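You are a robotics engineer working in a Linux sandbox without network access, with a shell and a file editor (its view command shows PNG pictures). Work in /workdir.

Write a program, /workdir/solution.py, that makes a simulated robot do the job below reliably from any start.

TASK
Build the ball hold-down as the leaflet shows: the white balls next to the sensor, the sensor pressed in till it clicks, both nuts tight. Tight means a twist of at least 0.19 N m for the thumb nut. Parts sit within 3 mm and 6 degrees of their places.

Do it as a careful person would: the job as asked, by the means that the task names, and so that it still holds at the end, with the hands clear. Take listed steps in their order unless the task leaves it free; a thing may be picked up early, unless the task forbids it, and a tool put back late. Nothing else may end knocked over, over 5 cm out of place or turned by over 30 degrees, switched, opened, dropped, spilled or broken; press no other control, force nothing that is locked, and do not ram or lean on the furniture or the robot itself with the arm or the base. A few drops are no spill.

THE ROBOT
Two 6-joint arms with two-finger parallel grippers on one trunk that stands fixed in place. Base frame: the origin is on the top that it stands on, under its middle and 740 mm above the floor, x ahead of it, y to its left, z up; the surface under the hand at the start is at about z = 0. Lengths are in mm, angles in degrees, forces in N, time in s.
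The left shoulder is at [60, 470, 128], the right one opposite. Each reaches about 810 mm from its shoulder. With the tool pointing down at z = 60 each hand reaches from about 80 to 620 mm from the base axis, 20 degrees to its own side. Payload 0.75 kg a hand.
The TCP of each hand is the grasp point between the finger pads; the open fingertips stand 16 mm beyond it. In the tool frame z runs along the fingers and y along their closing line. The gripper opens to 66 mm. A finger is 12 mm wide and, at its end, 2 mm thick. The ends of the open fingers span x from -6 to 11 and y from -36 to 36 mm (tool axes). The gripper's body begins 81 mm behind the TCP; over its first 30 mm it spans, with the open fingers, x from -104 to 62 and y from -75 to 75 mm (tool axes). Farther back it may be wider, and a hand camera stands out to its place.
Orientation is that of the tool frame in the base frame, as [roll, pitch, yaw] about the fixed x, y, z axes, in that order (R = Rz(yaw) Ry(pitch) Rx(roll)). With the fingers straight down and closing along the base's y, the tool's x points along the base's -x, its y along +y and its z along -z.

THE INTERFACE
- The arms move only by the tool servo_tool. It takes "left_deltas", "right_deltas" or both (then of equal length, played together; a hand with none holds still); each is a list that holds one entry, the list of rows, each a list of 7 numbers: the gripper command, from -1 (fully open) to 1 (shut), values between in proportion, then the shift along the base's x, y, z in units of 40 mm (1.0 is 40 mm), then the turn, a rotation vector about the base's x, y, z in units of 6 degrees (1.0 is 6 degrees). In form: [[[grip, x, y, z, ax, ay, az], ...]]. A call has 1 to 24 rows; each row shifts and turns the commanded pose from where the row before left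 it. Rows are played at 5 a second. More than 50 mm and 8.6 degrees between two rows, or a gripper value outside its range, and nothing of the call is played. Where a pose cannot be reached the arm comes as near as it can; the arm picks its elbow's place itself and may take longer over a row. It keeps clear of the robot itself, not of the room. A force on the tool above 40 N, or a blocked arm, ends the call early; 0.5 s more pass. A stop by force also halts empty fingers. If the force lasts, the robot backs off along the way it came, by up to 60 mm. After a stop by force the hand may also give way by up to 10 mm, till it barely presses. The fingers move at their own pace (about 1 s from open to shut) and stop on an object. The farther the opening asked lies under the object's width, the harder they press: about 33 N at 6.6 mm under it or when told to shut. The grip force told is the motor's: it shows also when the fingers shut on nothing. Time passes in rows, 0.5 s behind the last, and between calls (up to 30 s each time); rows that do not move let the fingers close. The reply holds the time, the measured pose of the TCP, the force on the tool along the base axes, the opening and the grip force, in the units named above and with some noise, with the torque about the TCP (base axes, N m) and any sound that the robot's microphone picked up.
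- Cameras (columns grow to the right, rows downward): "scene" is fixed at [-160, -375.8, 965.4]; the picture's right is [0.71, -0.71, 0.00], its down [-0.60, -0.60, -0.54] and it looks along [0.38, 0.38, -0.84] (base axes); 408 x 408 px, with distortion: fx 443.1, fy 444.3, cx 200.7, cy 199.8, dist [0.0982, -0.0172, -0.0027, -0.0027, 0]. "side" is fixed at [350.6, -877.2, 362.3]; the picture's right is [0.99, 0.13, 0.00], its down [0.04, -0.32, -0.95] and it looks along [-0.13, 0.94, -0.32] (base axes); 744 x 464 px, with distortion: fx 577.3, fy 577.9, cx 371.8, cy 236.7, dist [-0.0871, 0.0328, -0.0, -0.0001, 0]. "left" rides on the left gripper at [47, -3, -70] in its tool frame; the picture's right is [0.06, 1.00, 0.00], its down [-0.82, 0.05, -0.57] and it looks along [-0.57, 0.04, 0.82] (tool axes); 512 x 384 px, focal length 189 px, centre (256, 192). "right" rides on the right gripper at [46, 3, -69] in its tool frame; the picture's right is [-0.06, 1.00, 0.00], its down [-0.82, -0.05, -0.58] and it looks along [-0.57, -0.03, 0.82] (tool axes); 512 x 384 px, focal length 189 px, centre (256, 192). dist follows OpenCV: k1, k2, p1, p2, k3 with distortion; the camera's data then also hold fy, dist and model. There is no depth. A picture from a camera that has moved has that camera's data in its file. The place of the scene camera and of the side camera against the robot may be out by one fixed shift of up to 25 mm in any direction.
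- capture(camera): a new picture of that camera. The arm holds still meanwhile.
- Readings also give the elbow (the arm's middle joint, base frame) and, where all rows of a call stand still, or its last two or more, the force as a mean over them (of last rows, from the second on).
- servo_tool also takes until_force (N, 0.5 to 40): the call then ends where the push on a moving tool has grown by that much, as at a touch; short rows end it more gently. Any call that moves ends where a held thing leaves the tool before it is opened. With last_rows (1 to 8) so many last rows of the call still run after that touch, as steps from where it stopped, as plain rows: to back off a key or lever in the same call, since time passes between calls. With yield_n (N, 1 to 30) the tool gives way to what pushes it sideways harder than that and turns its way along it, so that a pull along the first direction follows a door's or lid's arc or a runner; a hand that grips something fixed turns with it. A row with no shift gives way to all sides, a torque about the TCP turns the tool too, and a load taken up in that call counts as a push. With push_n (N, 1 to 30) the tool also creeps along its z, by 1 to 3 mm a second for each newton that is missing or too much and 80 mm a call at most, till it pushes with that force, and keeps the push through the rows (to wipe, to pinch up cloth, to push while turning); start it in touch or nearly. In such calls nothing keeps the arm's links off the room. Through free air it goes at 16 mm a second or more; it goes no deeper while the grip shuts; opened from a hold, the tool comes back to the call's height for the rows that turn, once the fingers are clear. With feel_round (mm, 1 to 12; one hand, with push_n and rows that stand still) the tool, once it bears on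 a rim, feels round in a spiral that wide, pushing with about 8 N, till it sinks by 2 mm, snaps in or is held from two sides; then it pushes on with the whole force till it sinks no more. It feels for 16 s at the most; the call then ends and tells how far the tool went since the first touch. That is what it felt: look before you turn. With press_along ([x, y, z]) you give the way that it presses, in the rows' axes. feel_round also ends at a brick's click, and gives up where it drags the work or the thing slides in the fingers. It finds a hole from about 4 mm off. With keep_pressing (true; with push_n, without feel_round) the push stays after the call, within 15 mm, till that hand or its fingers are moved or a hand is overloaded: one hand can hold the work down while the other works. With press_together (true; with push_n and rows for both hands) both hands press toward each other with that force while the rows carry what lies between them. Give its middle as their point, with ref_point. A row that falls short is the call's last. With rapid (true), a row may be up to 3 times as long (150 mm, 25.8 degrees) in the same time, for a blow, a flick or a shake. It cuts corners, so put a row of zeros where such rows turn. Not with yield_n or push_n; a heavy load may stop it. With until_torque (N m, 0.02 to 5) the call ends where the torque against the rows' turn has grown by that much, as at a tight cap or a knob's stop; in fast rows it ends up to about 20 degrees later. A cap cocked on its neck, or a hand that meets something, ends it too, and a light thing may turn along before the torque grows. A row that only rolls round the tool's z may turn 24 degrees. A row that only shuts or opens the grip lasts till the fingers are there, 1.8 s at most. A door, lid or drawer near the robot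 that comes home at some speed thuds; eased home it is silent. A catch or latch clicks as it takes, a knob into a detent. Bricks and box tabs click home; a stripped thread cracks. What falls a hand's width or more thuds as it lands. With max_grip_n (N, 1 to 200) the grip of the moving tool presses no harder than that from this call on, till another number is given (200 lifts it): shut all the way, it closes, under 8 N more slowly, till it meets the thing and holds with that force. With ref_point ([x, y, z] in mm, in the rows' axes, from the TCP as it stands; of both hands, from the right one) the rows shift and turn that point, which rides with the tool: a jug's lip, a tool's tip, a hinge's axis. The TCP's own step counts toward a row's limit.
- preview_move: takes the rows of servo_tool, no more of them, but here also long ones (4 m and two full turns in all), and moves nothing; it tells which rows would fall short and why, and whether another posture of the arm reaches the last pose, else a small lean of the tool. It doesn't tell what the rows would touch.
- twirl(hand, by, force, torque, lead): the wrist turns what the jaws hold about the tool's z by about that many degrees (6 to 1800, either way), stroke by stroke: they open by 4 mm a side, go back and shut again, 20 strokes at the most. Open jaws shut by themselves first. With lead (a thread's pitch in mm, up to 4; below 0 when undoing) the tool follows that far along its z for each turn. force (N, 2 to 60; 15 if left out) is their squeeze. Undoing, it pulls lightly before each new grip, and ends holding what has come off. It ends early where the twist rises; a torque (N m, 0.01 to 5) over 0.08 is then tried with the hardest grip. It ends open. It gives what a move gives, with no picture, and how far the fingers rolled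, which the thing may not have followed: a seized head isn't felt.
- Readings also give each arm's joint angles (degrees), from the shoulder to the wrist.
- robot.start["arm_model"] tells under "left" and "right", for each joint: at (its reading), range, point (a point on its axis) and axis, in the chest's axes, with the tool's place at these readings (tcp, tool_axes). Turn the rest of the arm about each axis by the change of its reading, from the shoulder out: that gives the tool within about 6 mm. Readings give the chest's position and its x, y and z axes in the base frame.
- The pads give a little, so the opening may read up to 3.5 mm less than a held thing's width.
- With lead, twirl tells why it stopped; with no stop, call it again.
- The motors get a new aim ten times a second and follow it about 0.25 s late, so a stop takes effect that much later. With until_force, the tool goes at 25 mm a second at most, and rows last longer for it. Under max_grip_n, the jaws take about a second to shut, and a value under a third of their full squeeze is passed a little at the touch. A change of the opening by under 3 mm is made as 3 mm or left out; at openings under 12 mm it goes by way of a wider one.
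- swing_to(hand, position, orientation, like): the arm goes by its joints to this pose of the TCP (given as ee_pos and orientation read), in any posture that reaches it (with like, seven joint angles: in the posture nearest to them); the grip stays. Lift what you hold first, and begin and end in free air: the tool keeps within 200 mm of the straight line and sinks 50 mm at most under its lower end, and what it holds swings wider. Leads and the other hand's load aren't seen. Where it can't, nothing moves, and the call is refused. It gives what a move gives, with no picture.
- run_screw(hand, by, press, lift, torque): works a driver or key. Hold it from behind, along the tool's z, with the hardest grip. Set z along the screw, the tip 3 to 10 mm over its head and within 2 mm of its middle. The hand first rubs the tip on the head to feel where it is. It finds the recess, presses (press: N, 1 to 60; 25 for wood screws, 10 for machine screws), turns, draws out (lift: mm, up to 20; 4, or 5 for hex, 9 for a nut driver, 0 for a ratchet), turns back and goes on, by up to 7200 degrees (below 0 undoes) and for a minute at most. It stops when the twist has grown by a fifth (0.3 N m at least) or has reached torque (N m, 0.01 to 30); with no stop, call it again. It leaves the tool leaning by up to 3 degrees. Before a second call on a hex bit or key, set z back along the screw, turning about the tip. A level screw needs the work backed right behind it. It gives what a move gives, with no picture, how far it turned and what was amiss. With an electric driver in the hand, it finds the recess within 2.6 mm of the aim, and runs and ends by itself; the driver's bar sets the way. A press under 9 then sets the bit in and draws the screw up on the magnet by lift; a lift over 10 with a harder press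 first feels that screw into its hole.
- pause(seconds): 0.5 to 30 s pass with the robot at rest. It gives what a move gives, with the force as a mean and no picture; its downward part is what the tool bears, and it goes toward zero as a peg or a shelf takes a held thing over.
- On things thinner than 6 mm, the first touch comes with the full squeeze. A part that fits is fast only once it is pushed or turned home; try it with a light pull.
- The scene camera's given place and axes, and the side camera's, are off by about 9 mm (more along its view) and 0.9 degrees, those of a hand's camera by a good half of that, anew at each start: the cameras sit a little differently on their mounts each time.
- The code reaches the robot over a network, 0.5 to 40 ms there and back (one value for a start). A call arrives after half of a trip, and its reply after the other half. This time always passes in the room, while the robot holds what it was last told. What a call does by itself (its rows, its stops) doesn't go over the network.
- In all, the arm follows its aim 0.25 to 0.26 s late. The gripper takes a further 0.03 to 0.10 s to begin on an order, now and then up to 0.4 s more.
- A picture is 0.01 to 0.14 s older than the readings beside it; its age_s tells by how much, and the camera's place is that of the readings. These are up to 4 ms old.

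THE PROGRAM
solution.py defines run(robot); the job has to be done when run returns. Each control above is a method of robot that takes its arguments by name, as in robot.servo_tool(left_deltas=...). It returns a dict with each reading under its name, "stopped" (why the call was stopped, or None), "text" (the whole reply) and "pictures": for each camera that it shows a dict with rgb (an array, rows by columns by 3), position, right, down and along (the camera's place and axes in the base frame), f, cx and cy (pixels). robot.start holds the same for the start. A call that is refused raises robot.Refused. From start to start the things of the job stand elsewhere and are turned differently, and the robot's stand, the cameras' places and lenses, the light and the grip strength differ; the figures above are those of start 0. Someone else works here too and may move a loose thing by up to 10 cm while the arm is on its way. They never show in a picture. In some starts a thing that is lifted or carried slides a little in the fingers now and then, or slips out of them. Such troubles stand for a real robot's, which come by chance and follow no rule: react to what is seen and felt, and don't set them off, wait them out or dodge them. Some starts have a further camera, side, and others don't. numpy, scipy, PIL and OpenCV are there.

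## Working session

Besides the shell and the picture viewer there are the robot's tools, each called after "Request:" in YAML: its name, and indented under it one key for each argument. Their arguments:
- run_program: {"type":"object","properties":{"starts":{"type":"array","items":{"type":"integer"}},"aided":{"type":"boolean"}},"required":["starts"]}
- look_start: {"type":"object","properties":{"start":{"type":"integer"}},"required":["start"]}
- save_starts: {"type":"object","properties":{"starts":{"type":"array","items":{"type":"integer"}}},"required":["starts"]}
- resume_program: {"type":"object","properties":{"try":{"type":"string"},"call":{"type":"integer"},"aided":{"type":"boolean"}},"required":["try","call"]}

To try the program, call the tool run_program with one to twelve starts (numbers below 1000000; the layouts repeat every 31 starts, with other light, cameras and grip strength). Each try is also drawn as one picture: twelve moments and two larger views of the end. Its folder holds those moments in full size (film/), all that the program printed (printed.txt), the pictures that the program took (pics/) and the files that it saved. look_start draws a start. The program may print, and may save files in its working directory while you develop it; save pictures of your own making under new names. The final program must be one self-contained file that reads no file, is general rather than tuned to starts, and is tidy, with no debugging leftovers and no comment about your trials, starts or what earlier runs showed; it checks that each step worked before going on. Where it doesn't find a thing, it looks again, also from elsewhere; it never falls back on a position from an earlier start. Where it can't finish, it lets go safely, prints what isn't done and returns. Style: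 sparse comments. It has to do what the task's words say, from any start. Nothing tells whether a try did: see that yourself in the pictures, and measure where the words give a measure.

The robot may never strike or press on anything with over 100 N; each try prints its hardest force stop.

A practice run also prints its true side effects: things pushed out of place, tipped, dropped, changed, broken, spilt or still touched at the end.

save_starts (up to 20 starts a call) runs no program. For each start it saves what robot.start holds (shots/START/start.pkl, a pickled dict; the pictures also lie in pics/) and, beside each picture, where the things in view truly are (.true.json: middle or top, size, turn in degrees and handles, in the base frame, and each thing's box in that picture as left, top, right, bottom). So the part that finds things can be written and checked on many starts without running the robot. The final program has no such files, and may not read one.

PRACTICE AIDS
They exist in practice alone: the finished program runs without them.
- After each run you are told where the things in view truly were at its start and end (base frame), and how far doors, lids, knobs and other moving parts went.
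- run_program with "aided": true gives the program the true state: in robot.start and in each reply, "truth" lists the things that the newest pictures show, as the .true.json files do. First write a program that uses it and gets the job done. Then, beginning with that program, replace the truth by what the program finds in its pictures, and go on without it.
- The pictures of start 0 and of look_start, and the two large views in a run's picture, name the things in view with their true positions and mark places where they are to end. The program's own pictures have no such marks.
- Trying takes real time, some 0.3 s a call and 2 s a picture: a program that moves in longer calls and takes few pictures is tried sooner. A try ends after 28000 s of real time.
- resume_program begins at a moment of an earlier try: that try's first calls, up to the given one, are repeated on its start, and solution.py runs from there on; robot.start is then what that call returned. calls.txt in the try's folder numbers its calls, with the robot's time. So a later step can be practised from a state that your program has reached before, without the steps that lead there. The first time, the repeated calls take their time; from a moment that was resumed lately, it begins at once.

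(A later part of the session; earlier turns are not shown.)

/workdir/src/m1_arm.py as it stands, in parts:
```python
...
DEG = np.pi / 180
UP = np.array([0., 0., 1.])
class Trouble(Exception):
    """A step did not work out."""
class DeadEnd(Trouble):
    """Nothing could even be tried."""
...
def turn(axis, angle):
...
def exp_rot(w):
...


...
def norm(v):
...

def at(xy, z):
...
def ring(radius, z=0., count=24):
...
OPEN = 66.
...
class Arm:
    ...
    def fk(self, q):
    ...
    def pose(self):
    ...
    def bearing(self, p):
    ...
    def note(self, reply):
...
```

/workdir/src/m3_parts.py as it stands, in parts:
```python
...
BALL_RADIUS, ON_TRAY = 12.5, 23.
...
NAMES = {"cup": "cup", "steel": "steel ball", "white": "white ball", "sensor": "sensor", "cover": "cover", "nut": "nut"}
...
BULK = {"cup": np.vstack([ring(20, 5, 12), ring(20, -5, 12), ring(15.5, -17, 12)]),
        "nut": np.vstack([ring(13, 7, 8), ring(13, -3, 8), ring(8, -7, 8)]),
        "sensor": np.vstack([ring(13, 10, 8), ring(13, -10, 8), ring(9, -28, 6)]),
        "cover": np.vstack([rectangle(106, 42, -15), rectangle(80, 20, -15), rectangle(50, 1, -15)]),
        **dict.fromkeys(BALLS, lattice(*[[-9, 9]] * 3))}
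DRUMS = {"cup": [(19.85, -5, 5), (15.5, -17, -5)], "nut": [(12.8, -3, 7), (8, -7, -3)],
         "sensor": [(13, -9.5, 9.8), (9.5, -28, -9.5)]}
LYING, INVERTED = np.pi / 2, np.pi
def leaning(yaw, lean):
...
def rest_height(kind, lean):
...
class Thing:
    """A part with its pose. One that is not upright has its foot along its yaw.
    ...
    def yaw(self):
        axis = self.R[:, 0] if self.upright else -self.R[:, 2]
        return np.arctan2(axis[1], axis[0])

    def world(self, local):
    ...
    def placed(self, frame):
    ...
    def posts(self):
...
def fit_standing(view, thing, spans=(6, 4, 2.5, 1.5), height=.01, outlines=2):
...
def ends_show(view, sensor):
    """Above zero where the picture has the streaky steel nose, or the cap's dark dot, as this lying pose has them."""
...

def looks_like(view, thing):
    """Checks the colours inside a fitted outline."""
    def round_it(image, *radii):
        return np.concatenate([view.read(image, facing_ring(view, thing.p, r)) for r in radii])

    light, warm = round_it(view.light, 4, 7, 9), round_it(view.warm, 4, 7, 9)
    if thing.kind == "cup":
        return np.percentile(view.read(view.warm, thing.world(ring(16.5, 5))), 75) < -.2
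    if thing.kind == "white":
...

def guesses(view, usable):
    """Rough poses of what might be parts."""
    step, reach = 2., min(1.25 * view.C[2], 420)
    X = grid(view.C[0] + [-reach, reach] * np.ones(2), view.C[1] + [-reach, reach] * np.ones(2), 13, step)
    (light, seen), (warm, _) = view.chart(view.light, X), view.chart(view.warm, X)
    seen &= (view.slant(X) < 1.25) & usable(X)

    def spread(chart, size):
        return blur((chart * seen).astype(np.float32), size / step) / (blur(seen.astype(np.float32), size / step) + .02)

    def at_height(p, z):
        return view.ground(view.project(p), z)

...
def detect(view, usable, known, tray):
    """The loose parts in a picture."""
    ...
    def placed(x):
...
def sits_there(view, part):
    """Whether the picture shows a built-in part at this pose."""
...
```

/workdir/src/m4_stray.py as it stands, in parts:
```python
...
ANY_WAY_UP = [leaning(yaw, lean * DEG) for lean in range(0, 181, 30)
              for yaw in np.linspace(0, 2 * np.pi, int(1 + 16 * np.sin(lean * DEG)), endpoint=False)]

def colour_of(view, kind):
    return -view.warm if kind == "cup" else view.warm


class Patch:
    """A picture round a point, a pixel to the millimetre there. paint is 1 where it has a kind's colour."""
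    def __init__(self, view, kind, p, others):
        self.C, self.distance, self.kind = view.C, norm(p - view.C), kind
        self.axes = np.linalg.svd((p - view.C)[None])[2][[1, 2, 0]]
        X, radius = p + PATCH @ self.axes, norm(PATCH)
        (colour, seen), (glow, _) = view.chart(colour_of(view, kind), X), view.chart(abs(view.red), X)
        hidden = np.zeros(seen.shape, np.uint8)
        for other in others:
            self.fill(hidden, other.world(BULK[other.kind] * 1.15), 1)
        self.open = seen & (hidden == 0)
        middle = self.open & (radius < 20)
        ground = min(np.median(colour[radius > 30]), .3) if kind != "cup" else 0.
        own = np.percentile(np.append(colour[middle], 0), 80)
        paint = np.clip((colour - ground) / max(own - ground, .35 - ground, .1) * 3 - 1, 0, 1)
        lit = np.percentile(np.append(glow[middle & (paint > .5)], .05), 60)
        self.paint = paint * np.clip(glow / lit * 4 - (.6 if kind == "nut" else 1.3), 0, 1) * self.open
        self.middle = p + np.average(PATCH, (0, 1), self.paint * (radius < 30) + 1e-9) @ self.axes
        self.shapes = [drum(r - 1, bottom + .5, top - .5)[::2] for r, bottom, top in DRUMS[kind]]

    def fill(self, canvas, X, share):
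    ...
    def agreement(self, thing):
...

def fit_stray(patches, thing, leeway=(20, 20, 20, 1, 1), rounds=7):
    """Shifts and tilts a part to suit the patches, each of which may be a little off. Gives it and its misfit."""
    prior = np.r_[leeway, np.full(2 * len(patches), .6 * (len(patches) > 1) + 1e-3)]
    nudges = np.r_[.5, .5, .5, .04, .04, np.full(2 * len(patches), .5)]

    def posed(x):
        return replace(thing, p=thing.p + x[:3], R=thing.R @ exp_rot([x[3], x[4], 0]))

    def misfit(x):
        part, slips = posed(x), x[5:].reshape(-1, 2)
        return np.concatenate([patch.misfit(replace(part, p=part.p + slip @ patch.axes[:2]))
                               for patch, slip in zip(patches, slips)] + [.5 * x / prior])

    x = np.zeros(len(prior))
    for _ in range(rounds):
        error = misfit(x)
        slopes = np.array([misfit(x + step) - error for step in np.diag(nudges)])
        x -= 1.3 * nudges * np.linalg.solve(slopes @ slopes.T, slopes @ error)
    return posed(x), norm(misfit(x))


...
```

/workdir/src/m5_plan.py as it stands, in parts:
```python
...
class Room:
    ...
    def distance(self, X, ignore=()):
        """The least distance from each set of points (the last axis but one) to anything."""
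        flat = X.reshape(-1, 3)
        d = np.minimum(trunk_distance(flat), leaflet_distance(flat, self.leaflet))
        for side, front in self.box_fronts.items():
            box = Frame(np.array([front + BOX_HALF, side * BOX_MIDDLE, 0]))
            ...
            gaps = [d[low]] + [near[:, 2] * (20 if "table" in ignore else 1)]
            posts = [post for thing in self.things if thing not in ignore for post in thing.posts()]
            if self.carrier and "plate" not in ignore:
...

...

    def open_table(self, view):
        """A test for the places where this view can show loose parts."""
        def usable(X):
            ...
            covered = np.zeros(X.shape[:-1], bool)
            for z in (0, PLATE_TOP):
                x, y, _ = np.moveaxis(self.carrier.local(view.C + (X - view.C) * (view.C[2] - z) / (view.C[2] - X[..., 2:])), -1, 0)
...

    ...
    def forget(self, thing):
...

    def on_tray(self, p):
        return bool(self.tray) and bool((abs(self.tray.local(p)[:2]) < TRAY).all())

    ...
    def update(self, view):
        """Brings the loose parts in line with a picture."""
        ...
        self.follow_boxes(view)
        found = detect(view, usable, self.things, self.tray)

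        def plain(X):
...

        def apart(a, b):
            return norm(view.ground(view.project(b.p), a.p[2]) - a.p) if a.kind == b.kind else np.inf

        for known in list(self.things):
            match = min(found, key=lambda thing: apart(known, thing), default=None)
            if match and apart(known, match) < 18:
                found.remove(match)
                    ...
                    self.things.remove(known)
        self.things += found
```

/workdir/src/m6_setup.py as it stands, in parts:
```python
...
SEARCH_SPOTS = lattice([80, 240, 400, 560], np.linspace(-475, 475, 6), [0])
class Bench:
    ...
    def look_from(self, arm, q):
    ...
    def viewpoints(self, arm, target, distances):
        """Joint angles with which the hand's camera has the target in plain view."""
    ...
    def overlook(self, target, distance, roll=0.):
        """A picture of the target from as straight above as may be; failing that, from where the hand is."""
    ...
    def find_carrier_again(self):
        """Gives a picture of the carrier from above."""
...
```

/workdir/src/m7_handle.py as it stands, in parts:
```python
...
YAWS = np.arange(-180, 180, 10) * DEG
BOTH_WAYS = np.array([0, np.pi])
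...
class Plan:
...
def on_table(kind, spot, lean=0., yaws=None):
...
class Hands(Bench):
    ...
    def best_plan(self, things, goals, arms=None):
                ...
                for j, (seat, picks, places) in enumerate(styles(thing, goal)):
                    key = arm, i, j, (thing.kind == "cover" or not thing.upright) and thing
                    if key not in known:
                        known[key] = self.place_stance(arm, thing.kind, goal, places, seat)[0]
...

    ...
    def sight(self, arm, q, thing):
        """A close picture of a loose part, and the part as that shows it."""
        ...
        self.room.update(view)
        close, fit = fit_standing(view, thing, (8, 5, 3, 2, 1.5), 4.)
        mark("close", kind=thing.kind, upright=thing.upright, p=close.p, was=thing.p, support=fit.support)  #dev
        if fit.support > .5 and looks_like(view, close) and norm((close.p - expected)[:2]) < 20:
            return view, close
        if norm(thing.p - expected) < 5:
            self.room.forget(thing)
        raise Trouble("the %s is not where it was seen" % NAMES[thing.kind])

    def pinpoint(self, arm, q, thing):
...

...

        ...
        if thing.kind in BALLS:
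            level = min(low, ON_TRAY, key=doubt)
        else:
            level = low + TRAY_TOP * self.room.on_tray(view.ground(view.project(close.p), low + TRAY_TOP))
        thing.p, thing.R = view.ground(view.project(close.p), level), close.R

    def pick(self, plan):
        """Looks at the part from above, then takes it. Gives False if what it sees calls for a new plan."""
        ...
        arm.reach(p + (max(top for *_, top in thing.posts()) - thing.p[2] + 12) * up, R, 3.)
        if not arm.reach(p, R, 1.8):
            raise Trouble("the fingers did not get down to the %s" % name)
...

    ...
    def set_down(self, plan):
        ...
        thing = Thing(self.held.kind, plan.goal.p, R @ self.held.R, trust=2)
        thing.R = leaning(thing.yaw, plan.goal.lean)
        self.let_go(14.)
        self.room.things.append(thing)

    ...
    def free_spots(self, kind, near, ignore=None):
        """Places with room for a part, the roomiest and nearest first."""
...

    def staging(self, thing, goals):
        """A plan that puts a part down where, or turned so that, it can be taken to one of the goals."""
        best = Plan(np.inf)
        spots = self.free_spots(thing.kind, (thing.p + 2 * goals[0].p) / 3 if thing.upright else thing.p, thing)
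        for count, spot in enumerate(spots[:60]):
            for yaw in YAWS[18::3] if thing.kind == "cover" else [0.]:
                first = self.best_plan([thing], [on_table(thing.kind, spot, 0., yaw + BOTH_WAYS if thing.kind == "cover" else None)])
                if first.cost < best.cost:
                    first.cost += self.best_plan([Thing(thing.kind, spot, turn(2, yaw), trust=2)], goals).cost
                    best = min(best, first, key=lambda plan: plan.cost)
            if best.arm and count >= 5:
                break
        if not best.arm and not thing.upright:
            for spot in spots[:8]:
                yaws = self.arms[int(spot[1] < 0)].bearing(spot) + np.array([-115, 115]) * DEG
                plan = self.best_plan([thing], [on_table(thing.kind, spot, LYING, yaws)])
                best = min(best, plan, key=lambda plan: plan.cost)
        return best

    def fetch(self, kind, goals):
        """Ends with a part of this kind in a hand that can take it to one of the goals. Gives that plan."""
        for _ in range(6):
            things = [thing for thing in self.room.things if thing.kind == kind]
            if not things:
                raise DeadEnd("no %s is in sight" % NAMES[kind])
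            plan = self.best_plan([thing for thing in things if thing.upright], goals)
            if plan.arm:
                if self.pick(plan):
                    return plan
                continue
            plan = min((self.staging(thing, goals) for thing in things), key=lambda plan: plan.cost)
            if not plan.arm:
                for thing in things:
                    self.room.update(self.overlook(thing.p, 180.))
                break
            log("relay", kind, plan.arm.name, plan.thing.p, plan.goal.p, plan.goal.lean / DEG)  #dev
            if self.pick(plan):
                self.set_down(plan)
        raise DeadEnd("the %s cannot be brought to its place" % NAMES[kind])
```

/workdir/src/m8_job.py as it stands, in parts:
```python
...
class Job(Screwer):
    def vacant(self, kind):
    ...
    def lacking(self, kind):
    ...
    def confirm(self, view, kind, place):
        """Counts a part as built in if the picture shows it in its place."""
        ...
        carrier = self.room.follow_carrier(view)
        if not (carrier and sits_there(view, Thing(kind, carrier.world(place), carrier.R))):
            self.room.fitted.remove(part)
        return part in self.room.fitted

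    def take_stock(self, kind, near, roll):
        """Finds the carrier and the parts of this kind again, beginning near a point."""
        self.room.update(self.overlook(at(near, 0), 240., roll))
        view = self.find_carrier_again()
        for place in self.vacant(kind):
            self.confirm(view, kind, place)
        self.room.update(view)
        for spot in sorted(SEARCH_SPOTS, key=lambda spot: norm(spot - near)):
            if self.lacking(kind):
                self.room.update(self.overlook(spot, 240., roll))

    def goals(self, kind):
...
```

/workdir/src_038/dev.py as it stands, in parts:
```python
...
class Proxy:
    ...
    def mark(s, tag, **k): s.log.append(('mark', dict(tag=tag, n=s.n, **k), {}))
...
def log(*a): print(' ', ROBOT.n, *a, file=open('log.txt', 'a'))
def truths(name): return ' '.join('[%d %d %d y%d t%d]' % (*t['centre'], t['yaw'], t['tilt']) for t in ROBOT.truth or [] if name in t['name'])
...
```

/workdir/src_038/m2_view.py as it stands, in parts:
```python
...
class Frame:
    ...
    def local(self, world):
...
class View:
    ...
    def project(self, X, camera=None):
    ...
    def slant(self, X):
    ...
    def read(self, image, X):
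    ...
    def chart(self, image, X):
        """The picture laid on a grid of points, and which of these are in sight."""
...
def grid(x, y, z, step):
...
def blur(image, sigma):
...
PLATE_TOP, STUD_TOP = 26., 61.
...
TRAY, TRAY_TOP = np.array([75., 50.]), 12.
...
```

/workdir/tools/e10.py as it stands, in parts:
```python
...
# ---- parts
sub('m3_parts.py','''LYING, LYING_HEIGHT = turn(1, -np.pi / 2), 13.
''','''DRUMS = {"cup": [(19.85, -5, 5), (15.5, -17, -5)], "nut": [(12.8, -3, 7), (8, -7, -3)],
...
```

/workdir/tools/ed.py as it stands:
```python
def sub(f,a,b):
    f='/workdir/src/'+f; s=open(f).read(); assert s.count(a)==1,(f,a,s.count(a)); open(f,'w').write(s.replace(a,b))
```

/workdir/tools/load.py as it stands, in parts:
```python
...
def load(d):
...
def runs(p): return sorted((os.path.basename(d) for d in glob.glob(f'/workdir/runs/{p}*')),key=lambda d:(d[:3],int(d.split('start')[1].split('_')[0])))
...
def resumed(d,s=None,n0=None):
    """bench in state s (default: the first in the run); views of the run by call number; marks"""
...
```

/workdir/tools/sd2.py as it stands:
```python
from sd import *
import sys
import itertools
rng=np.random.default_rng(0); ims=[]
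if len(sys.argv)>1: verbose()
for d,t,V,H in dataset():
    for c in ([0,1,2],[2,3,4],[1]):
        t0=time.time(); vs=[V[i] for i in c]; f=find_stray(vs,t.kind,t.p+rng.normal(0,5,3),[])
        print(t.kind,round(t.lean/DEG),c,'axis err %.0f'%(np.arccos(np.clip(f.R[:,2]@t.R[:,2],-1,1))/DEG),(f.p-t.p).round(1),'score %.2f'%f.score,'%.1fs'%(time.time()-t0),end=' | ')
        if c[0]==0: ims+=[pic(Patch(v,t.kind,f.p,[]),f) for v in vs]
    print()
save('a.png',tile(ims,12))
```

```bash
cd /workdir/tools; cat > e11.py <<'EOF'
from ed import sub
# ---- parts
sub('m3_parts.py','''def looks_like(view, thing):''','''def collar_shows(view, nut):
    """Whether a close picture has the rings of the collar on a nut's upper face."""
    shades = [view.read(view.light, nut.world(ring(radius, 7, 32))) for radius in np.arange(5.5, 10.1, .75)]
    return np.log(np.array(shades) + .05).std(0).mean() > .055


def looks_like(view, thing):''')
sub('m3_parts.py','''def guesses(view, usable):
    """Rough poses of what might be parts."""
    step, reach = 2., min(1.25 * view.C[2], 420)
    X = grid(view.C[0] + [-reach, reach] * np.ones(2), view.C[1] + [-reach, reach] * np.ones(2), 13, step)
''','''def ground_below(view, step):
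    reach = min(1.25 * view.C[2], 420) * np.array([-1, 1])
    return grid(view.C[0] + reach, view.C[1] + reach, 13, step)


def guesses(view, usable):
    """Rough poses of what might be parts."""
    step = 2.
    X = ground_below(view, step)
''')
f='m4_stray.py'
sub(f,'''def colour_of(view, kind):
    return -view.warm if kind == "cup" else view.warm
''','''LEAST_AGREEMENT = {"cup": .62, "nut": .68, "sensor": .52}


def colour_chart(view, kind, X, others):
    """How blue (for a cup) or how yellow the picture is at X, and where no other part of that colour is in the way."""
    hidden = np.zeros(view.light.shape, np.float32)
    for other in others:
        corners = view.project(other.world(BULK[other.kind] * 1.15))
        if other.kind in DRUMS and (other.kind == "cup") == (kind == "cup") and np.isfinite(corners).all():
            cv2.fillConvexPoly(hidden, cv2.convexHull(np.rint(corners).astype(np.int32)), 1)
    colour, seen = view.chart(-view.warm if kind == "cup" else view.warm, X)
    return colour, seen & (view.chart(hidden, X)[0] == 0)


def blots(view, kind, usable, others):
    """Places that have a kind's colour, though no such part is known to be there."""
    X = ground_below(view, 2.)
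    colour, seen = colour_chart(view, kind, X, others)
    count, labels = cv2.connectedComponents(((blur(colour, 1) > .35) & seen & (view.slant(X) < 1.25) & usable(X)).astype(np.uint8))
    return [X[labels == i].mean(0) for i in range(1, count) if 30 < (labels == i).sum() < 1000]
''')
sub(f,'''        (colour, seen), (glow, _) = view.chart(colour_of(view, kind), X), view.chart(abs(view.red), X)
        hidden = np.zeros(seen.shape, np.uint8)
        for other in others:
            self.fill(hidden, other.world(BULK[other.kind] * 1.15), 1)
        self.open = seen & (hidden == 0)
        middle = self.open & (radius < 20)
        ground = min(np.median(colour[radius > 30]), .3) if kind != "cup" else 0.
        own = np.percentile(np.append(colour[middle], 0), 80)
        paint = np.clip((colour - ground) / max(own - ground, .35 - ground, .1) * 3 - 1, 0, 1)
        lit = np.percentile(np.append(glow[middle & (paint > .5)], .05), 60)
        self.paint = paint * np.clip(glow / lit * 4 - (.6 if kind == "nut" else 1.3), 0, 1) * self.open
''','''        colour, self.open = colour_chart(view, kind, X, others)
        glow, ground = view.chart(abs(view.red), X)[0], np.clip(np.percentile(colour[radius > 24], 70), 0, .27 * (kind != "cup"))
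        paint = np.clip((colour - ground) / (.47 - ground) * 3 - 1, 0, 1) * self.open
        lit = np.percentile(np.append(glow[(radius < 20) & (paint > .5)], .05), 60)
        self.paint = paint * np.clip(glow / lit * 4 - (.6 if kind == "nut" else 1.3), 0, 1)
''')
s=open('/workdir/src/'+f).read(); s=s[:s.index('def fit_stray')]+'''def fit_stray(patches, thing, rigid=False):
    """Shifts and tilts a part to suit the patches, each of which may be a little off. Gives it and its misfit.

    A rigid part only shifts across the line of sight.
    """
    prior = np.r_[np.array([20, 20, 20, 1, 1]) * (1e-4 if rigid else 1), np.full(2 * len(patches), 20 if rigid else .6)]
    nudges = np.r_[.5, .5, .5, .04, .04, np.full(2 * len(patches), .5)]

    def posed(x):
        R = thing.R @ exp_rot([x[3], x[4], 0])
        return [replace(thing, p=thing.p + x[:3] + slip @ patch.axes[:2], R=R) for patch, slip in zip(patches, x[5:].reshape(-1, 2))]

    def misfit(x):
        return np.concatenate([patch.misfit(part) for patch, part in zip(patches, posed(x))] + [.5 * x / prior])

    x = np.zeros(len(prior))
    for _ in range(8):
        error = misfit(x)
        slopes = np.array([misfit(x + step) - error for step in np.diag(nudges)])
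        x -= 1.2 * nudges * np.linalg.solve(slopes @ slopes.T, slopes @ error)
    parts = posed(x)
    score = np.median([patch.agreement(part) for patch, part in zip(patches, parts)])
    return replace(parts[0], p=np.mean([part.p for part in parts], axis=0), score=score), norm(misfit(x))


def upended(thing):
    return replace(thing, p=thing.world([0, 0, sum(DRUMS[thing.kind][0][1:])]), R=thing.R @ turn(0, np.pi))


def find_stray(views, kind, near, others):
    """The part near a point, whichever way up it is, or None."""
    for _ in range(2):
        patches = [Patch(view, kind, near, others) for view in views]
        rays = np.array([(patch.middle - patch.C) / norm(patch.middle - patch.C) for patch in patches])
        across, level = np.eye(3) - rays[:, :, None] * rays[:, None], .01 * np.outer(UP, UP)
        near = np.linalg.solve(across.sum(0) + level, sum(a @ patch.C for a, patch in zip(across, patches)) + level @ near)
    middle = {"cup": -4, "nut": 1, "sensor": 0}[kind]
    starts = sorted((Thing(kind, near - middle * R[:, 2], R, trust=2, stray=True) for R in ANY_WAY_UP),
                    key=lambda thing: sum(norm(patch.misfit(thing)) ** 2 for patch in patches))
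    fits = [fit_stray(patches, thing) for thing in starts[:4] + [upended(thing) for thing in starts[:2]]]
    thing = min(fits, key=lambda fit: fit[1])[0]
    log("   fits", [(round(t.lean / DEG), round(t.yaw / DEG), round(e, 1)) for t, e in fits], "%.2f" % thing.score)  #dev
    for lean in (0., LYING, INVERTED):
        if np.cos(thing.lean - lean) > .9:
            thing.R = leaning(thing.yaw, lean)
    if kind == "nut" and abs(thing.R[2, 2]) > .8:
        thing = thing if thing.R[2, 2] > 0 else upended(thing)
        collars = [collar_shows(view, fit_standing(view, thing, (8, 5, 3, 2, 1.5), 4., 1)[0]) for view in views]
        thing = upended(thing) if np.mean(collars) > .5 else thing
    return thing if thing.score > LEAST_AGREEMENT[kind] else None
'''
open('/workdir/src/'+f,'w').write(s)
# ---- room
f='m5_plan.py'
sub(f,'''    def open_table(self, view):''','''    def open_table(self, view, with_carrier=False):''')
sub(f,'''            for z in (0, PLATE_TOP):''','''            for z in () if with_carrier else (0, PLATE_TOP):''')
sub(f,'''            posts = [post for thing in self.things if thing not in ignore for post in thing.posts()]''','''            posts = [post for thing in self.things if thing not in ignore for post in thing.posts()]''')
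sub(f,'''    def on_tray(self, p):''','''    def others(self, thing=None):
        return [other for other in self.things if other is not thing] + [part.placed(self.carrier) for part in self.fitted]

    def on_tray(self, p):''')
sub(f,'''        found = detect(view, usable, self.things, self.tray)
''','''        plain_things = [thing for thing in self.things if not (thing.stray or thing.doubtful)]
        found = detect(view, usable, plain_things, self.tray)
''')
sub(f,'''            return norm(view.ground(view.project(b.p), a.p[2]) - a.p) if a.kind == b.kind else np.inf

        for known in list(self.things):
            match = min(found, key=lambda thing: apart(known, thing), default=None)
''','''            return norm(view.ground(view.project(b.p), a.p[2]) - a.p)

        for known in plain_things:
            match = min((thing for thing in found if thing.kind == known.kind), key=lambda thing: apart(known, thing), default=None)
''')
sub(f,'''        self.things += found
''','''        odd = [thing for thing in self.things if thing.stray or thing.doubtful]
        self.things += [thing for thing in found if all(apart(other, thing) > 20 for other in odd)]

    def suspect(self, view, kind):
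        """Notes what might be parts of this kind that lie in an odd way or place."""
        for p in blots(view, kind, self.open_table(view, True), self.others()):
            raised = view.ground(view.project(p), PLATE_TOP + 12)
            p = raised if (abs(self.carrier.local(raised)[:2]) < [106, 53]).all() else p
            thing = find_stray([view], kind, p, self.others())
            if thing:
                self.things.append(replace(thing, p=view.ground(view.project(thing.p), p[2]), doubtful=True))

    def admit(self, thing):
        """Enters a stray in place of what was thought to be there. Near the table's or the tray's top, it rests on that."""
        height, level = rest_height(thing.kind, thing.lean), TRAY_TOP * self.on_tray(thing.p)
        thing.p = at(thing.p, level + height) if thing.p[2] - height < level + 7 else thing.p
        self.things = [other for other in self.things if norm((other.p - thing.p)[:2]) > 14] + [thing]
''')
# ---- handling
f='m7_handle.py'
sub(f,'''                    key = arm, i, j, (thing.kind == "cover" or not thing.upright) and thing
''','''                    key = arm, i, j, (thing.kind == "cover" or not thing.upright) and thing
''')
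sub(f,'''        close, fit = fit_standing(view, thing, (8, 5, 3, 2, 1.5), 4.)
        mark("close", kind=thing.kind, upright=thing.upright, p=close.p, was=thing.p, support=fit.support)  #dev
        if fit.support > .5 and looks_like(view, close) and norm((close.p - expected)[:2]) < 20:
            return view, close
        if norm(thing.p - expected) < 5:
            self.room.forget(thing)
''','''        if thing.stray:
            close = fit_stray([Patch(view, thing.kind, thing.p, self.room.others(thing))], thing, True)[0]
            alike = True
        else:
            close = fit_standing(view, thing, (8, 5, 3, 2, 1.5), 4.)[0]
            alike = looks_like(view, close) and not (thing.kind == "nut" and collar_shows(view, close))
        mark("close", kind=thing.kind, upright=thing.upright, p=close.p, was=thing.p, support=close.score)  #dev
        if close.score > .5 and alike and norm((close.p - expected)[:2]) < 20:
            return view, close
        if norm(thing.p - expected) < 5:
            self.room.forget(thing)
''')
sub(f,'''            level = min(low, ON_TRAY, key=doubt)
''','''            level = min(low, ON_TRAY, key=doubt)
        elif thing.stray:
            level = np.clip(close.p[2], thing.p[2] - 1, thing.p[2] + 1.5)
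''')
sub(f,'''    def pick(self, plan):''','''    def examine(self, thing):
        """Finds out how a doubtful part lies, from three sides that have a free line of sight."""
        choices = {arm: self.viewpoints(arm, thing.p, [170]) for arm in self.arms}
        if max(map(len, choices.values())) < 3:
            choices = {arm: self.viewpoints(arm, thing.p, [230, 290]) for arm in self.arms}
        arm = max(self.arms, key=lambda arm: len(choices[arm]) * (1 + (arm is self.busy)))
        q, chosen, arm.opening = choices[arm], [], OPEN
        found = None
        if len(q):
            p, R = arm.fk(q)
            ways = p + R @ arm.mount[0] - thing.p
            ways /= norm(ways)[:, None]
            free = self.room.distance(thing.p + np.arange(15, 90, 10)[:, None] * ways[:, None], (thing, "table"))
            for _ in range(3):
                spread = norm(ways[:, None] - (ways[chosen] if chosen else ways.mean(0))).min(1)
                chosen.append(np.argmax(spread * np.clip(free / 10, .2, 1)))
            views = [self.look_from(arm, q[i]) for i in sorted(chosen, key=lambda i: q[i, 5])]
            found = find_stray(views, thing.kind, thing.p, self.room.others(thing))
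        self.room.forget(thing)
        if found:
            self.room.admit(found)
        log("examined", thing.kind, thing.p, found and (found.p, round(found.lean / DEG), round(found.yaw / DEG)), truths(thing.kind))  #dev

    def clear_doubts(self, kind):
        for thing in list(self.room.things):
            if thing.kind == kind and thing.doubtful and thing in self.room.things:
                self.examine(thing)

    def pick(self, plan):''')
sub(f,'''        if not arm.reach(p, R, 1.8):''','''        thing.doubtful = thing.stray
        if not arm.reach(p, R, 1.8):''')
sub(f,'''        thing.R = leaning(thing.yaw, plan.goal.lean)
''','''        thing.R = leaning(thing.yaw, plan.goal.lean)
        thing.doubtful = not (thing.upright or (thing.kind == "sensor" and plan.goal.lean == LYING))
''')
s=open('/workdir/src/'+f).read(); s=s[:s.index('    def staging')]+'''    def staging(self, thing, goals):
        """A plan that puts a part down where, or turned so that, it can be taken to one of the goals.

        Failing that, one that turns it part of the way, or just moves it to where there is more room.
        """
        kind, best = thing.kind, Plan(np.inf)
        spots = self.free_spots(kind, (thing.p + 2 * goals[0].p) / 3 if thing.upright else thing.p, thing)
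        for count, spot in enumerate(spots[:60 if thing.upright else 12]):
            for yaw in YAWS[18::3] if kind == "cover" else [0.]:
                first = self.best_plan([thing], [on_table(kind, spot, 0., yaw + BOTH_WAYS if kind == "cover" else None)])
                if first.cost < best.cost:
                    first.cost += self.best_plan([Thing(kind, spot, turn(2, yaw), trust=2)], goals).cost
                    best = min(best, first, key=lambda plan: plan.cost)
            if best.arm and count >= 5:
                break
        for lean in (LYING, INVERTED):
            if not best.arm and thing.lean > lean - 64 * DEG:
                sideways = np.array([-115, 115]) * DEG
                best = self.best_plan([thing], [on_table(kind, spot, lean, self.arms[int(spot[1] < 0)].bearing(spot) + sideways)
                                                for spot in spots[:8]])
        return best

    def fetch(self, kind, goals):
        """Ends with a part of this kind in a hand that can take it to one of the goals. Gives that plan."""
        for _ in range(8):
            self.clear_doubts(kind)
            things = [thing for thing in self.room.things if thing.kind == kind]
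            things = [thing for thing in things if thing.stray][:1] or things
            if not things:
                raise DeadEnd("no %s is in sight" % NAMES[kind])
            aims = [replace(goal, ignore=goal.ignore + (things[0],) * things[0].stray) for goal in goals]
            plan = self.best_plan([thing for thing in things if thing.upright], aims)
            if plan.arm:
                if self.pick(plan):
                    return plan
                continue
            plan = min((self.staging(thing, aims) for thing in things), key=lambda plan: plan.cost)
            if not plan.arm:
                for thing in things:
                    self.room.update(self.overlook(thing.p, 180.))
                    thing.doubtful = thing.stray
                break
            log("relay", kind, plan.arm.name, plan.thing.p, plan.goal.p, plan.goal.lean / DEG)  #dev
            if self.pick(plan):
                self.set_down(plan)
        raise DeadEnd("the %s cannot be brought to its place" % NAMES[kind])
'''
open('/workdir/src/'+f,'w').write(s)
f='m8_job.py'
sub(f,'''        self.room.update(self.overlook(at(near, 0), 240., roll))
        view = self.find_carrier_again()
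        for place in self.vacant(kind):
            self.confirm(view, kind, place)
        self.room.update(view)
        for spot in sorted(SEARCH_SPOTS, key=lambda spot: norm(spot - near)):
            if self.lacking(kind):
                self.room.update(self.overlook(spot, 240., roll))
''','''        views = [self.overlook(at(near, 0), 240., roll)]
        self.room.update(views[0])
        views.append(self.find_carrier_again())
        for place in self.vacant(kind):
            self.confirm(views[1], kind, place)
        self.room.update(views[1])
        self.clear_doubts(kind)
        spots = sorted(SEARCH_SPOTS, key=lambda spot: norm(spot - near))
        while self.lacking(kind) and spots:
            if not views:
                views.append(self.overlook(spots.pop(0), 240., roll))
                self.room.update(views[0])
            view = views.pop()
            if kind in DRUMS and self.lacking(kind):
                self.room.suspect(view, kind)
                self.clear_doubts(kind)
''')
sub(f,'''        if not (carrier and sits_there(view, Thing(kind, carrier.world(place), carrier.R))):
''','''        seen = carrier and sits_there(view, Thing(kind, carrier.world(place), carrier.R))
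        if not (seen or (kind == "sensor" and self.sensor_clicked)):
''')
EOF
python e11.py; cd ..; ./build.sh x0.py; cd tools; sed -i "s/f=find_stray(vs,t.kind,t.p+rng.normal(0,5,3),\[\])/f=find_stray(vs,t.kind,t.p+rng.normal(0,5,3),[]) or Thing(t.kind,t.p*0,np.eye(3))/" sd2.py; python sd2.py | cut -c1-200
```

```text
2176 ../solution.py
cup 0 [0, 1, 2] axis err 0 [-1.5  3.   0. ] score 0.79 0.5s | cup 0 [2, 3, 4] axis err 0 [-1.8  3.6  0.1] score 0.79 0.4s | cup 0 [1] axis err 180 [-0.   3.6  5.3] score 0.88 0.1s | 
nut 90 [0, 1, 2] axis err 2 [4.7 3.9 2.7] score 0.85 0.4s | nut 90 [2, 3, 4] axis err 1 [4.6 4.  2.3] score 0.85 0.4s | nut 90 [1] axis err 153 [6.2 0.2 2.5] score 0.85 0.1s | 
nut 180 [0, 1, 2] axis err 0 [4.3 4.1 3.9] score 0.90 0.5s | nut 180 [2, 3, 4] axis err 0 [4.2 3.6 2.6] score 0.91 0.5s | nut 180 [1] axis err 0 [5.  4.  1.5] score 0.92 0.1s | 
nut 90 [0, 1, 2] axis err 2 [4.3 3.  3. ] score 0.90 0.5s | nut 90 [2, 3, 4] axis err 1 [4.3 3.  1.8] score 0.87 0.5s | nut 90 [1] axis err 1 [4.2 1.9 0.8] score 0.86 0.1s | 
nut 0 [0, 1, 2] axis err 0 [3.7 3.  2.5] score 0.90 0.5s | nut 0 [2, 3, 4] axis err 0 [4.1 2.3 0.8] score 0.91 0.3s | nut 0 [1] axis err 0 [ 5.5  4.5 -0. ] score 0.91 0.1s | 
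sensor 180 [0, 1, 2] axis err 0 [-0.7  0.3  4.2] score 0.69 0.5s | sensor 180 [2, 3, 4] axis err 0 [-0.1 -0.2  1.9] score 0.71 0.5s | sensor 180 [1] axis err 0 [-1.1 -0.8  0.8] score 0.70 0.1s | 
sensor 90 [0, 1, 2] axis err 1 [6.4 0.4 0.9] score 0.81 0.5s | sensor 90 [2, 3, 4] axis err 176 [6.9 1.3 1. ] score 0.81 0.5s | sensor 90 [1] axis err 3 [6.4 0.2 2.6] score 0.84 0.1s | 
sensor 0 [0, 1, 2] axis err 0 [-0.8  0.2  1.4] score 0.93 0.5s | sensor 0 [2, 3, 4] axis err 0 [-0.2 -0.3  2.1] score 0.94 0.6s | sensor 0 [1] axis err 0 [-1.3 -1.   0.5] score 0.92 0.2s | 
cup 90 [0, 1, 2] axis err 0 [-1.6  2.6 -0.5] score 0.88 0.6s | cup 90 [2, 3, 4] axis err 0 [-1.5  2.6  0.1] score 0.89 0.3s | cup 90 [1] axis err 0 [-1.2  2.7  1.7] score 0.96 0.1s | 
cup 180 [0, 1, 2] axis err 0 [-1.4  2.1 -1.4] score 0.89 0.3s | cup 180 [2, 3, 4] axis err 0 [-1.4  1.3 -1.8] score 0.89 0.4s | cup 180 [1] axis err 0 [-1.1  2.7 -1.5] score 0.89 0.1s | 
cup 90 [0, 1, 2] axis err 0 [-1.8  2.7 -0.6] score 0.88 0.5s | cup 90 [2, 3, 4] axis err 1 [-1.6  2.7  0.2] score 0.89 0.6s | cup 90 [1] axis err 1 [-1.2  2.8  2.2] score 0.96 0.1s | 
cup 0 [0, 1, 2] axis err 0 [-1.1  3.   0.5] score 0.80 0.6s | cup 0 [2, 3, 4] axis err 0 [-1.5  3.1  0.1] score 0.80 0.4s | cup 0 [1] axis err 180 [-0.3  0.7  5.1] score 0.90 0.2s | 
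nut 90 [0, 1, 2] axis err 1 [3.1 4.  1.6] score 0.88 0.6s | nut 90 [2, 3, 4] axis err 1 [3.2 4.  1.4] score 0.84 0.6s | nut 90 [1] axis err 34 [3.  5.3 2.7] score 0.89 0.1s | 
sensor 180 [0, 1, 2] axis err 0 [-0.4 -3.6  5.2] score 0.68 0.6s | sensor 180 [2, 3, 4] axis err 0 [-0.3 -2.9  7.3] score 0.67 0.5s | sensor 180 [1] axis err 0 [-1.4 -3.7  4.1] score 0.76 0.1s | 
sensor 90 [0, 1, 2] axis err 1 [ 0.2 -3.4  2. ] score 0.82 0.5s | sensor 90 [2, 3, 4] axis err 0 [-0.1 -3.5  2.6] score 0.82 0.7s | sensor 90 [1] axis err 180 [ 0.1 -3.9  1.4] score 0.83 0.1s | 
sensor 0 [0, 1, 2] axis err 0 [ 0.1 -3.   3.9] score 0.93 0.6s | sensor 0 [2, 3, 4] axis err 0 [-0.3 -2.8  5.1] score 0.94 0.6s | sensor 0 [1] axis err 0 [ 0.5 -3.7  6.3] score 0.94 0.1s | 
```

```bash
cd /workdir/tools; cat > e12.py <<'EOF'
from ed import sub
sub('m3_parts.py','axis = self.R[:, 0] if self.upright else -self.R[:, 2]','axis = self.R[:, 0] if abs(self.R[2, 2]) > .9 else -self.R[:, 2]')
sub('m5_plan.py','< level + 7 else','< level + 9 else')
sub('m7_handle.py','''            self.room.forget(thing)
        raise Trouble("the %s is not where it was seen"''','''            self.room.forget(thing)
            self.room.things += [replace(thing, doubtful=True)] * (thing.kind in DRUMS)
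        raise Trouble("the %s is not where it was seen"''')
sub('m4_stray.py','''    if kind == "nut" and abs(''','''    if kind == "sensor" and abs(thing.R[2, 2]) < .1:
        thing = max(thing, upended(thing), key=lambda way: sum(ends_show(view, way) for view in views))
        thing.R = leaning(thing.yaw, LYING)
    if kind == "nut" and abs(''')
EOF
python e12.py; python sd2.py | grep sensor | cut -c1-200; cat > tin.py <<'EOF'
from load import *
import re
rows=[]
for d in runs('036')+runs('037')+runs('038'):
    L=pickle.load(open(f'/workdir/runs/{d}/log.pkl','rb')); b=resumed(d)
    lines=open(f'/workdir/runs/{d}/log.txt').read().split('\n')
    for i,l in enumerate(lines):
        m=re.match(r'\s*(\d+) in \[(.*)\]',l)
        if m:
            n=int(m[1]); v=np.array(m[2].split(),float); nm,k,rep=b.replies[n]; h='left' if 'left_deltas' in k else 'right'; a=b.arms[h=='right']; a.note(rep); R=a.pose()[1]
            bad='TROUBLE' in lines[i+1] and int(lines[i+1].split()[0])<n+6
            rows.append((v[2],-np.arcsin(R[2,0])/DEG,bad,d,n,v))
rows.sort(key=lambda r:-r[0]); print(len(rows),np.percentile([r[0] for r in rows],[5,25,50,75,95]))
for r in rows[:34]: print('%.1f tilt %.0f'%r[:2],*r[2:])
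print(np.unique(np.round(np.array([r[1] for r in rows])/10),return_counts=True))
EOF
python tin.py
```

```text
sensor 180 [0, 1, 2] axis err 0 [-0.7  0.3  4.2] score 0.69 0.6s | sensor 180 [2, 3, 4] axis err 0 [-0.1 -0.2  1.9] score 0.71 0.6s | sensor 180 [1] axis err 0 [-1.1 -0.8  0.8] score 0.70 0.1s | 
sensor 90 [0, 1, 2] axis err 1 [6.4 0.4 0.9] score 0.81 0.5s | sensor 90 [2, 3, 4] axis err 4 [7. 1. 1.] score 0.81 0.6s | sensor 90 [1] axis err 3 [6.4 0.2 2.6] score 0.84 0.1s | 
sensor 0 [0, 1, 2] axis err 0 [-0.8  0.2  1.4] score 0.93 0.5s | sensor 0 [2, 3, 4] axis err 0 [-0.2 -0.3  2.1] score 0.94 0.5s | sensor 0 [1] axis err 0 [-1.3 -1.   0.5] score 0.92 0.1s | 
sensor 180 [0, 1, 2] axis err 0 [-0.4 -3.6  5.2] score 0.68 0.5s | sensor 180 [2, 3, 4] axis err 0 [-0.3 -2.9  7.3] score 0.67 0.7s | sensor 180 [1] axis err 0 [-1.4 -3.7  4.1] score 0.76 0.2s | 
sensor 90 [0, 1, 2] axis err 1 [ 0.2 -3.4  2. ] score 0.82 0.7s | sensor 90 [2, 3, 4] axis err 0 [-0.1 -3.5  2.6] score 0.82 0.6s | sensor 90 [1] axis err 0 [ 0.1 -4.1  1.4] score 0.83 0.1s | 
sensor 0 [0, 1, 2] axis err 0 [ 0.1 -3.   3.9] score 0.93 0.6s | sensor 0 [2, 3, 4] axis err 0 [-0.3 -2.8  5.1] score 0.94 0.5s | sensor 0 [1] axis err 0 [ 0.5 -3.7  6.3] score 0.94 0.2s | 
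208 [-12.9  -12.2  -11.5  -10.5   -2.84]
2.8 tilt 1 False 038_start59 102 [ 0.8 -4.2  2.8]
2.4 tilt 28 False 037_start49 186 [ 2.8 -5.1  2.4]
2.0 tilt 25 False 037_start49 190 [ 2.  -5.2  2. ]
-1.3 tilt -4 True 038_start58 153 [ 0.2 -2.4 -1.3]
-1.6 tilt -2 False 036_start3 107 [ 0.  -2.5 -1.6]
-1.6 tilt -3 False 038_start58 148 [ 0.4 -2.7 -1.6]
-1.8 tilt -2 False 038_start58 143 [ 1.5 -3.5 -1.8]
-2.0 tilt -5 False 036_start3 112 [ 0.3 -2.  -2. ]
-2.3 tilt -1 False 038_start58 134 [ 0.2 -0.2 -2.3]
-2.7 tilt -31 False 036_start5 138 [-0.1 -1.7 -2.7]
-2.8 tilt -22 False 037_start42 132 [-1.   0.9 -2.8]
-2.9 tilt -33 False 036_start5 147 [-0.6 -1.5 -2.9]
-2.9 tilt -22 True 037_start42 144 [-1.3  1.1 -2.9]
-3.0 tilt -34 False 036_start5 143 [-0.3 -1.2 -3. ]
-3.1 tilt -22 False 037_start42 136 [-1.2  1.1 -3.1]
-3.2 tilt -22 False 037_start42 140 [-1.   0.9 -3.2]
-4.4 tilt -34 True 036_start5 151 [ 0.8  0.1 -4.4]
-5.2 tilt -2 False 038_start56 88 [-0.2 -0.  -5.2]
-8.2 tilt -22 False 038_start60 138 [ 0.2 -0.5 -8.2]
-8.3 tilt -1 False 037_start48 110 [-0.3 -0.5 -8.3]
-8.3 tilt -23 True 038_start56 151 [ 1.2  2.6 -8.3]
-8.4 tilt -10 False 036_start3 118 [ 0.2  0.3 -8.4]
-8.4 tilt -2 False 038_start52 59 [ 0.1  0.3 -8.4]
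-9.1 tilt -12 False 038_start60 119 [ 0.7 -0.7 -9.1]
-9.2 tilt -1 False 036_start1 91 [ 0.1  0.3 -9.2]
-9.2 tilt -1 False 037_start40 129 [ 0.5 -0.1 -9.2]
-9.2 tilt -1 False 038_start58 119 [ 1.1 -0.2 -9.2]
-9.5 tilt -2 False 036_start3 139 [-0.2  0.  -9.5]
-9.5 tilt 18 False 037_start51 129 [ 0.3  0.1 -9.5]
-9.7 tilt -1 False 037_start42 117 [-0.6 -0.2 -9.7]
-9.7 tilt -2 False 038_start54 134 [ 0.5  0.5 -9.7]
-9.9 tilt 9 False 036_start15 151 [-0.2 -0.7 -9.9]
-9.9 tilt -2 False 037_start48 94 [ 0.5 -0.2 -9.9]
-9.9 tilt -2 False 037_start51 96 [ 0.3 -0.  -9.9]
(array([-3., -2., -1.,  0.,  1.,  2.,  3.]), array([  5,  13,  21, 141,  17,   7,   4]))
```

```bash
cd /workdir; ls; ls src tools runs | head -150; wc -l src/m*.py
```

```text
__pycache__
build.sh
pics
runs
shots
solution.py
src
src_038
start0
tools
v
runs:
003_start0
004_start0
005_start0
006_start1
006_start13
006_start17
006_start4
007_start21
007_start6
008_start0
008_start12
008_start14
008_start2
008_start20
008_start21
008_start24
008_start25
008_start26
008_start27
008_start5
008_start6
009_start0
009_start13
009_start5
010_start0
011_start0
012_start0
012_start13
013_start0
013_start13
013_start29
013_start5
014_start13
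014_start29
015_start13
016_start13
017_start13
018_start13
019_start13
020_start13
021_start13
022_start13
023_start13
024_start13
024_start29
025_start29
026_start29
027_start29
028_start29
029_start29
030_start29
031_start29
032_start29
033_start0
033_start1
033_start2
033_start3
033_start4
033_start5
034_start0
034_start1
034_start2
034_start3
034_start4
034_start5
035_start2
036_start1
036_start15
036_start2
036_start3
036_start4
036_start5
036_start6
036_start7
037_start39
037_start40
037_start41
037_start42
037_start43
037_start44
037_start45
037_start47
037_start48
037_start49
037_start50
037_start51
038_start52
038_start53
038_start54
038_start55
038_start56
038_start57
038_start58
038_start59
038_start60
038_start61
038_start62
038_start73
039_start0
040_start0
041_start0
041_start36

src:
ck.py
dev.py
m1_arm.py
m2_view.py
m3_parts.py
m4_stray.py
m5_plan.py
m6_setup.py
m7_handle.py
m8_job.py
x0.py
x1.py
x2.py
x3.py
x4.py
x5.py
x6.py

tools:
a.py
an3.py
an4.py
an5.py
an6.py
an7.py
b.py
bx.py
cal.py
ck.py
common.py
cs.py
cues.py
det.py
det2.py
e.py
e10.py
e11.py
e12.py
e2.py
e3.py
e4.py
ed.py
explib.py
fake.py
fl.py
   309 src/m1_arm.py
   315 src/m2_view.py
   323 src/m3_parts.py
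   125 src/m4_stray.py
   215 src/m5_plan.py
   125 src/m6_setup.py
   348 src/m7_handle.py
   373 src/m8_job.py
  2133 total
```

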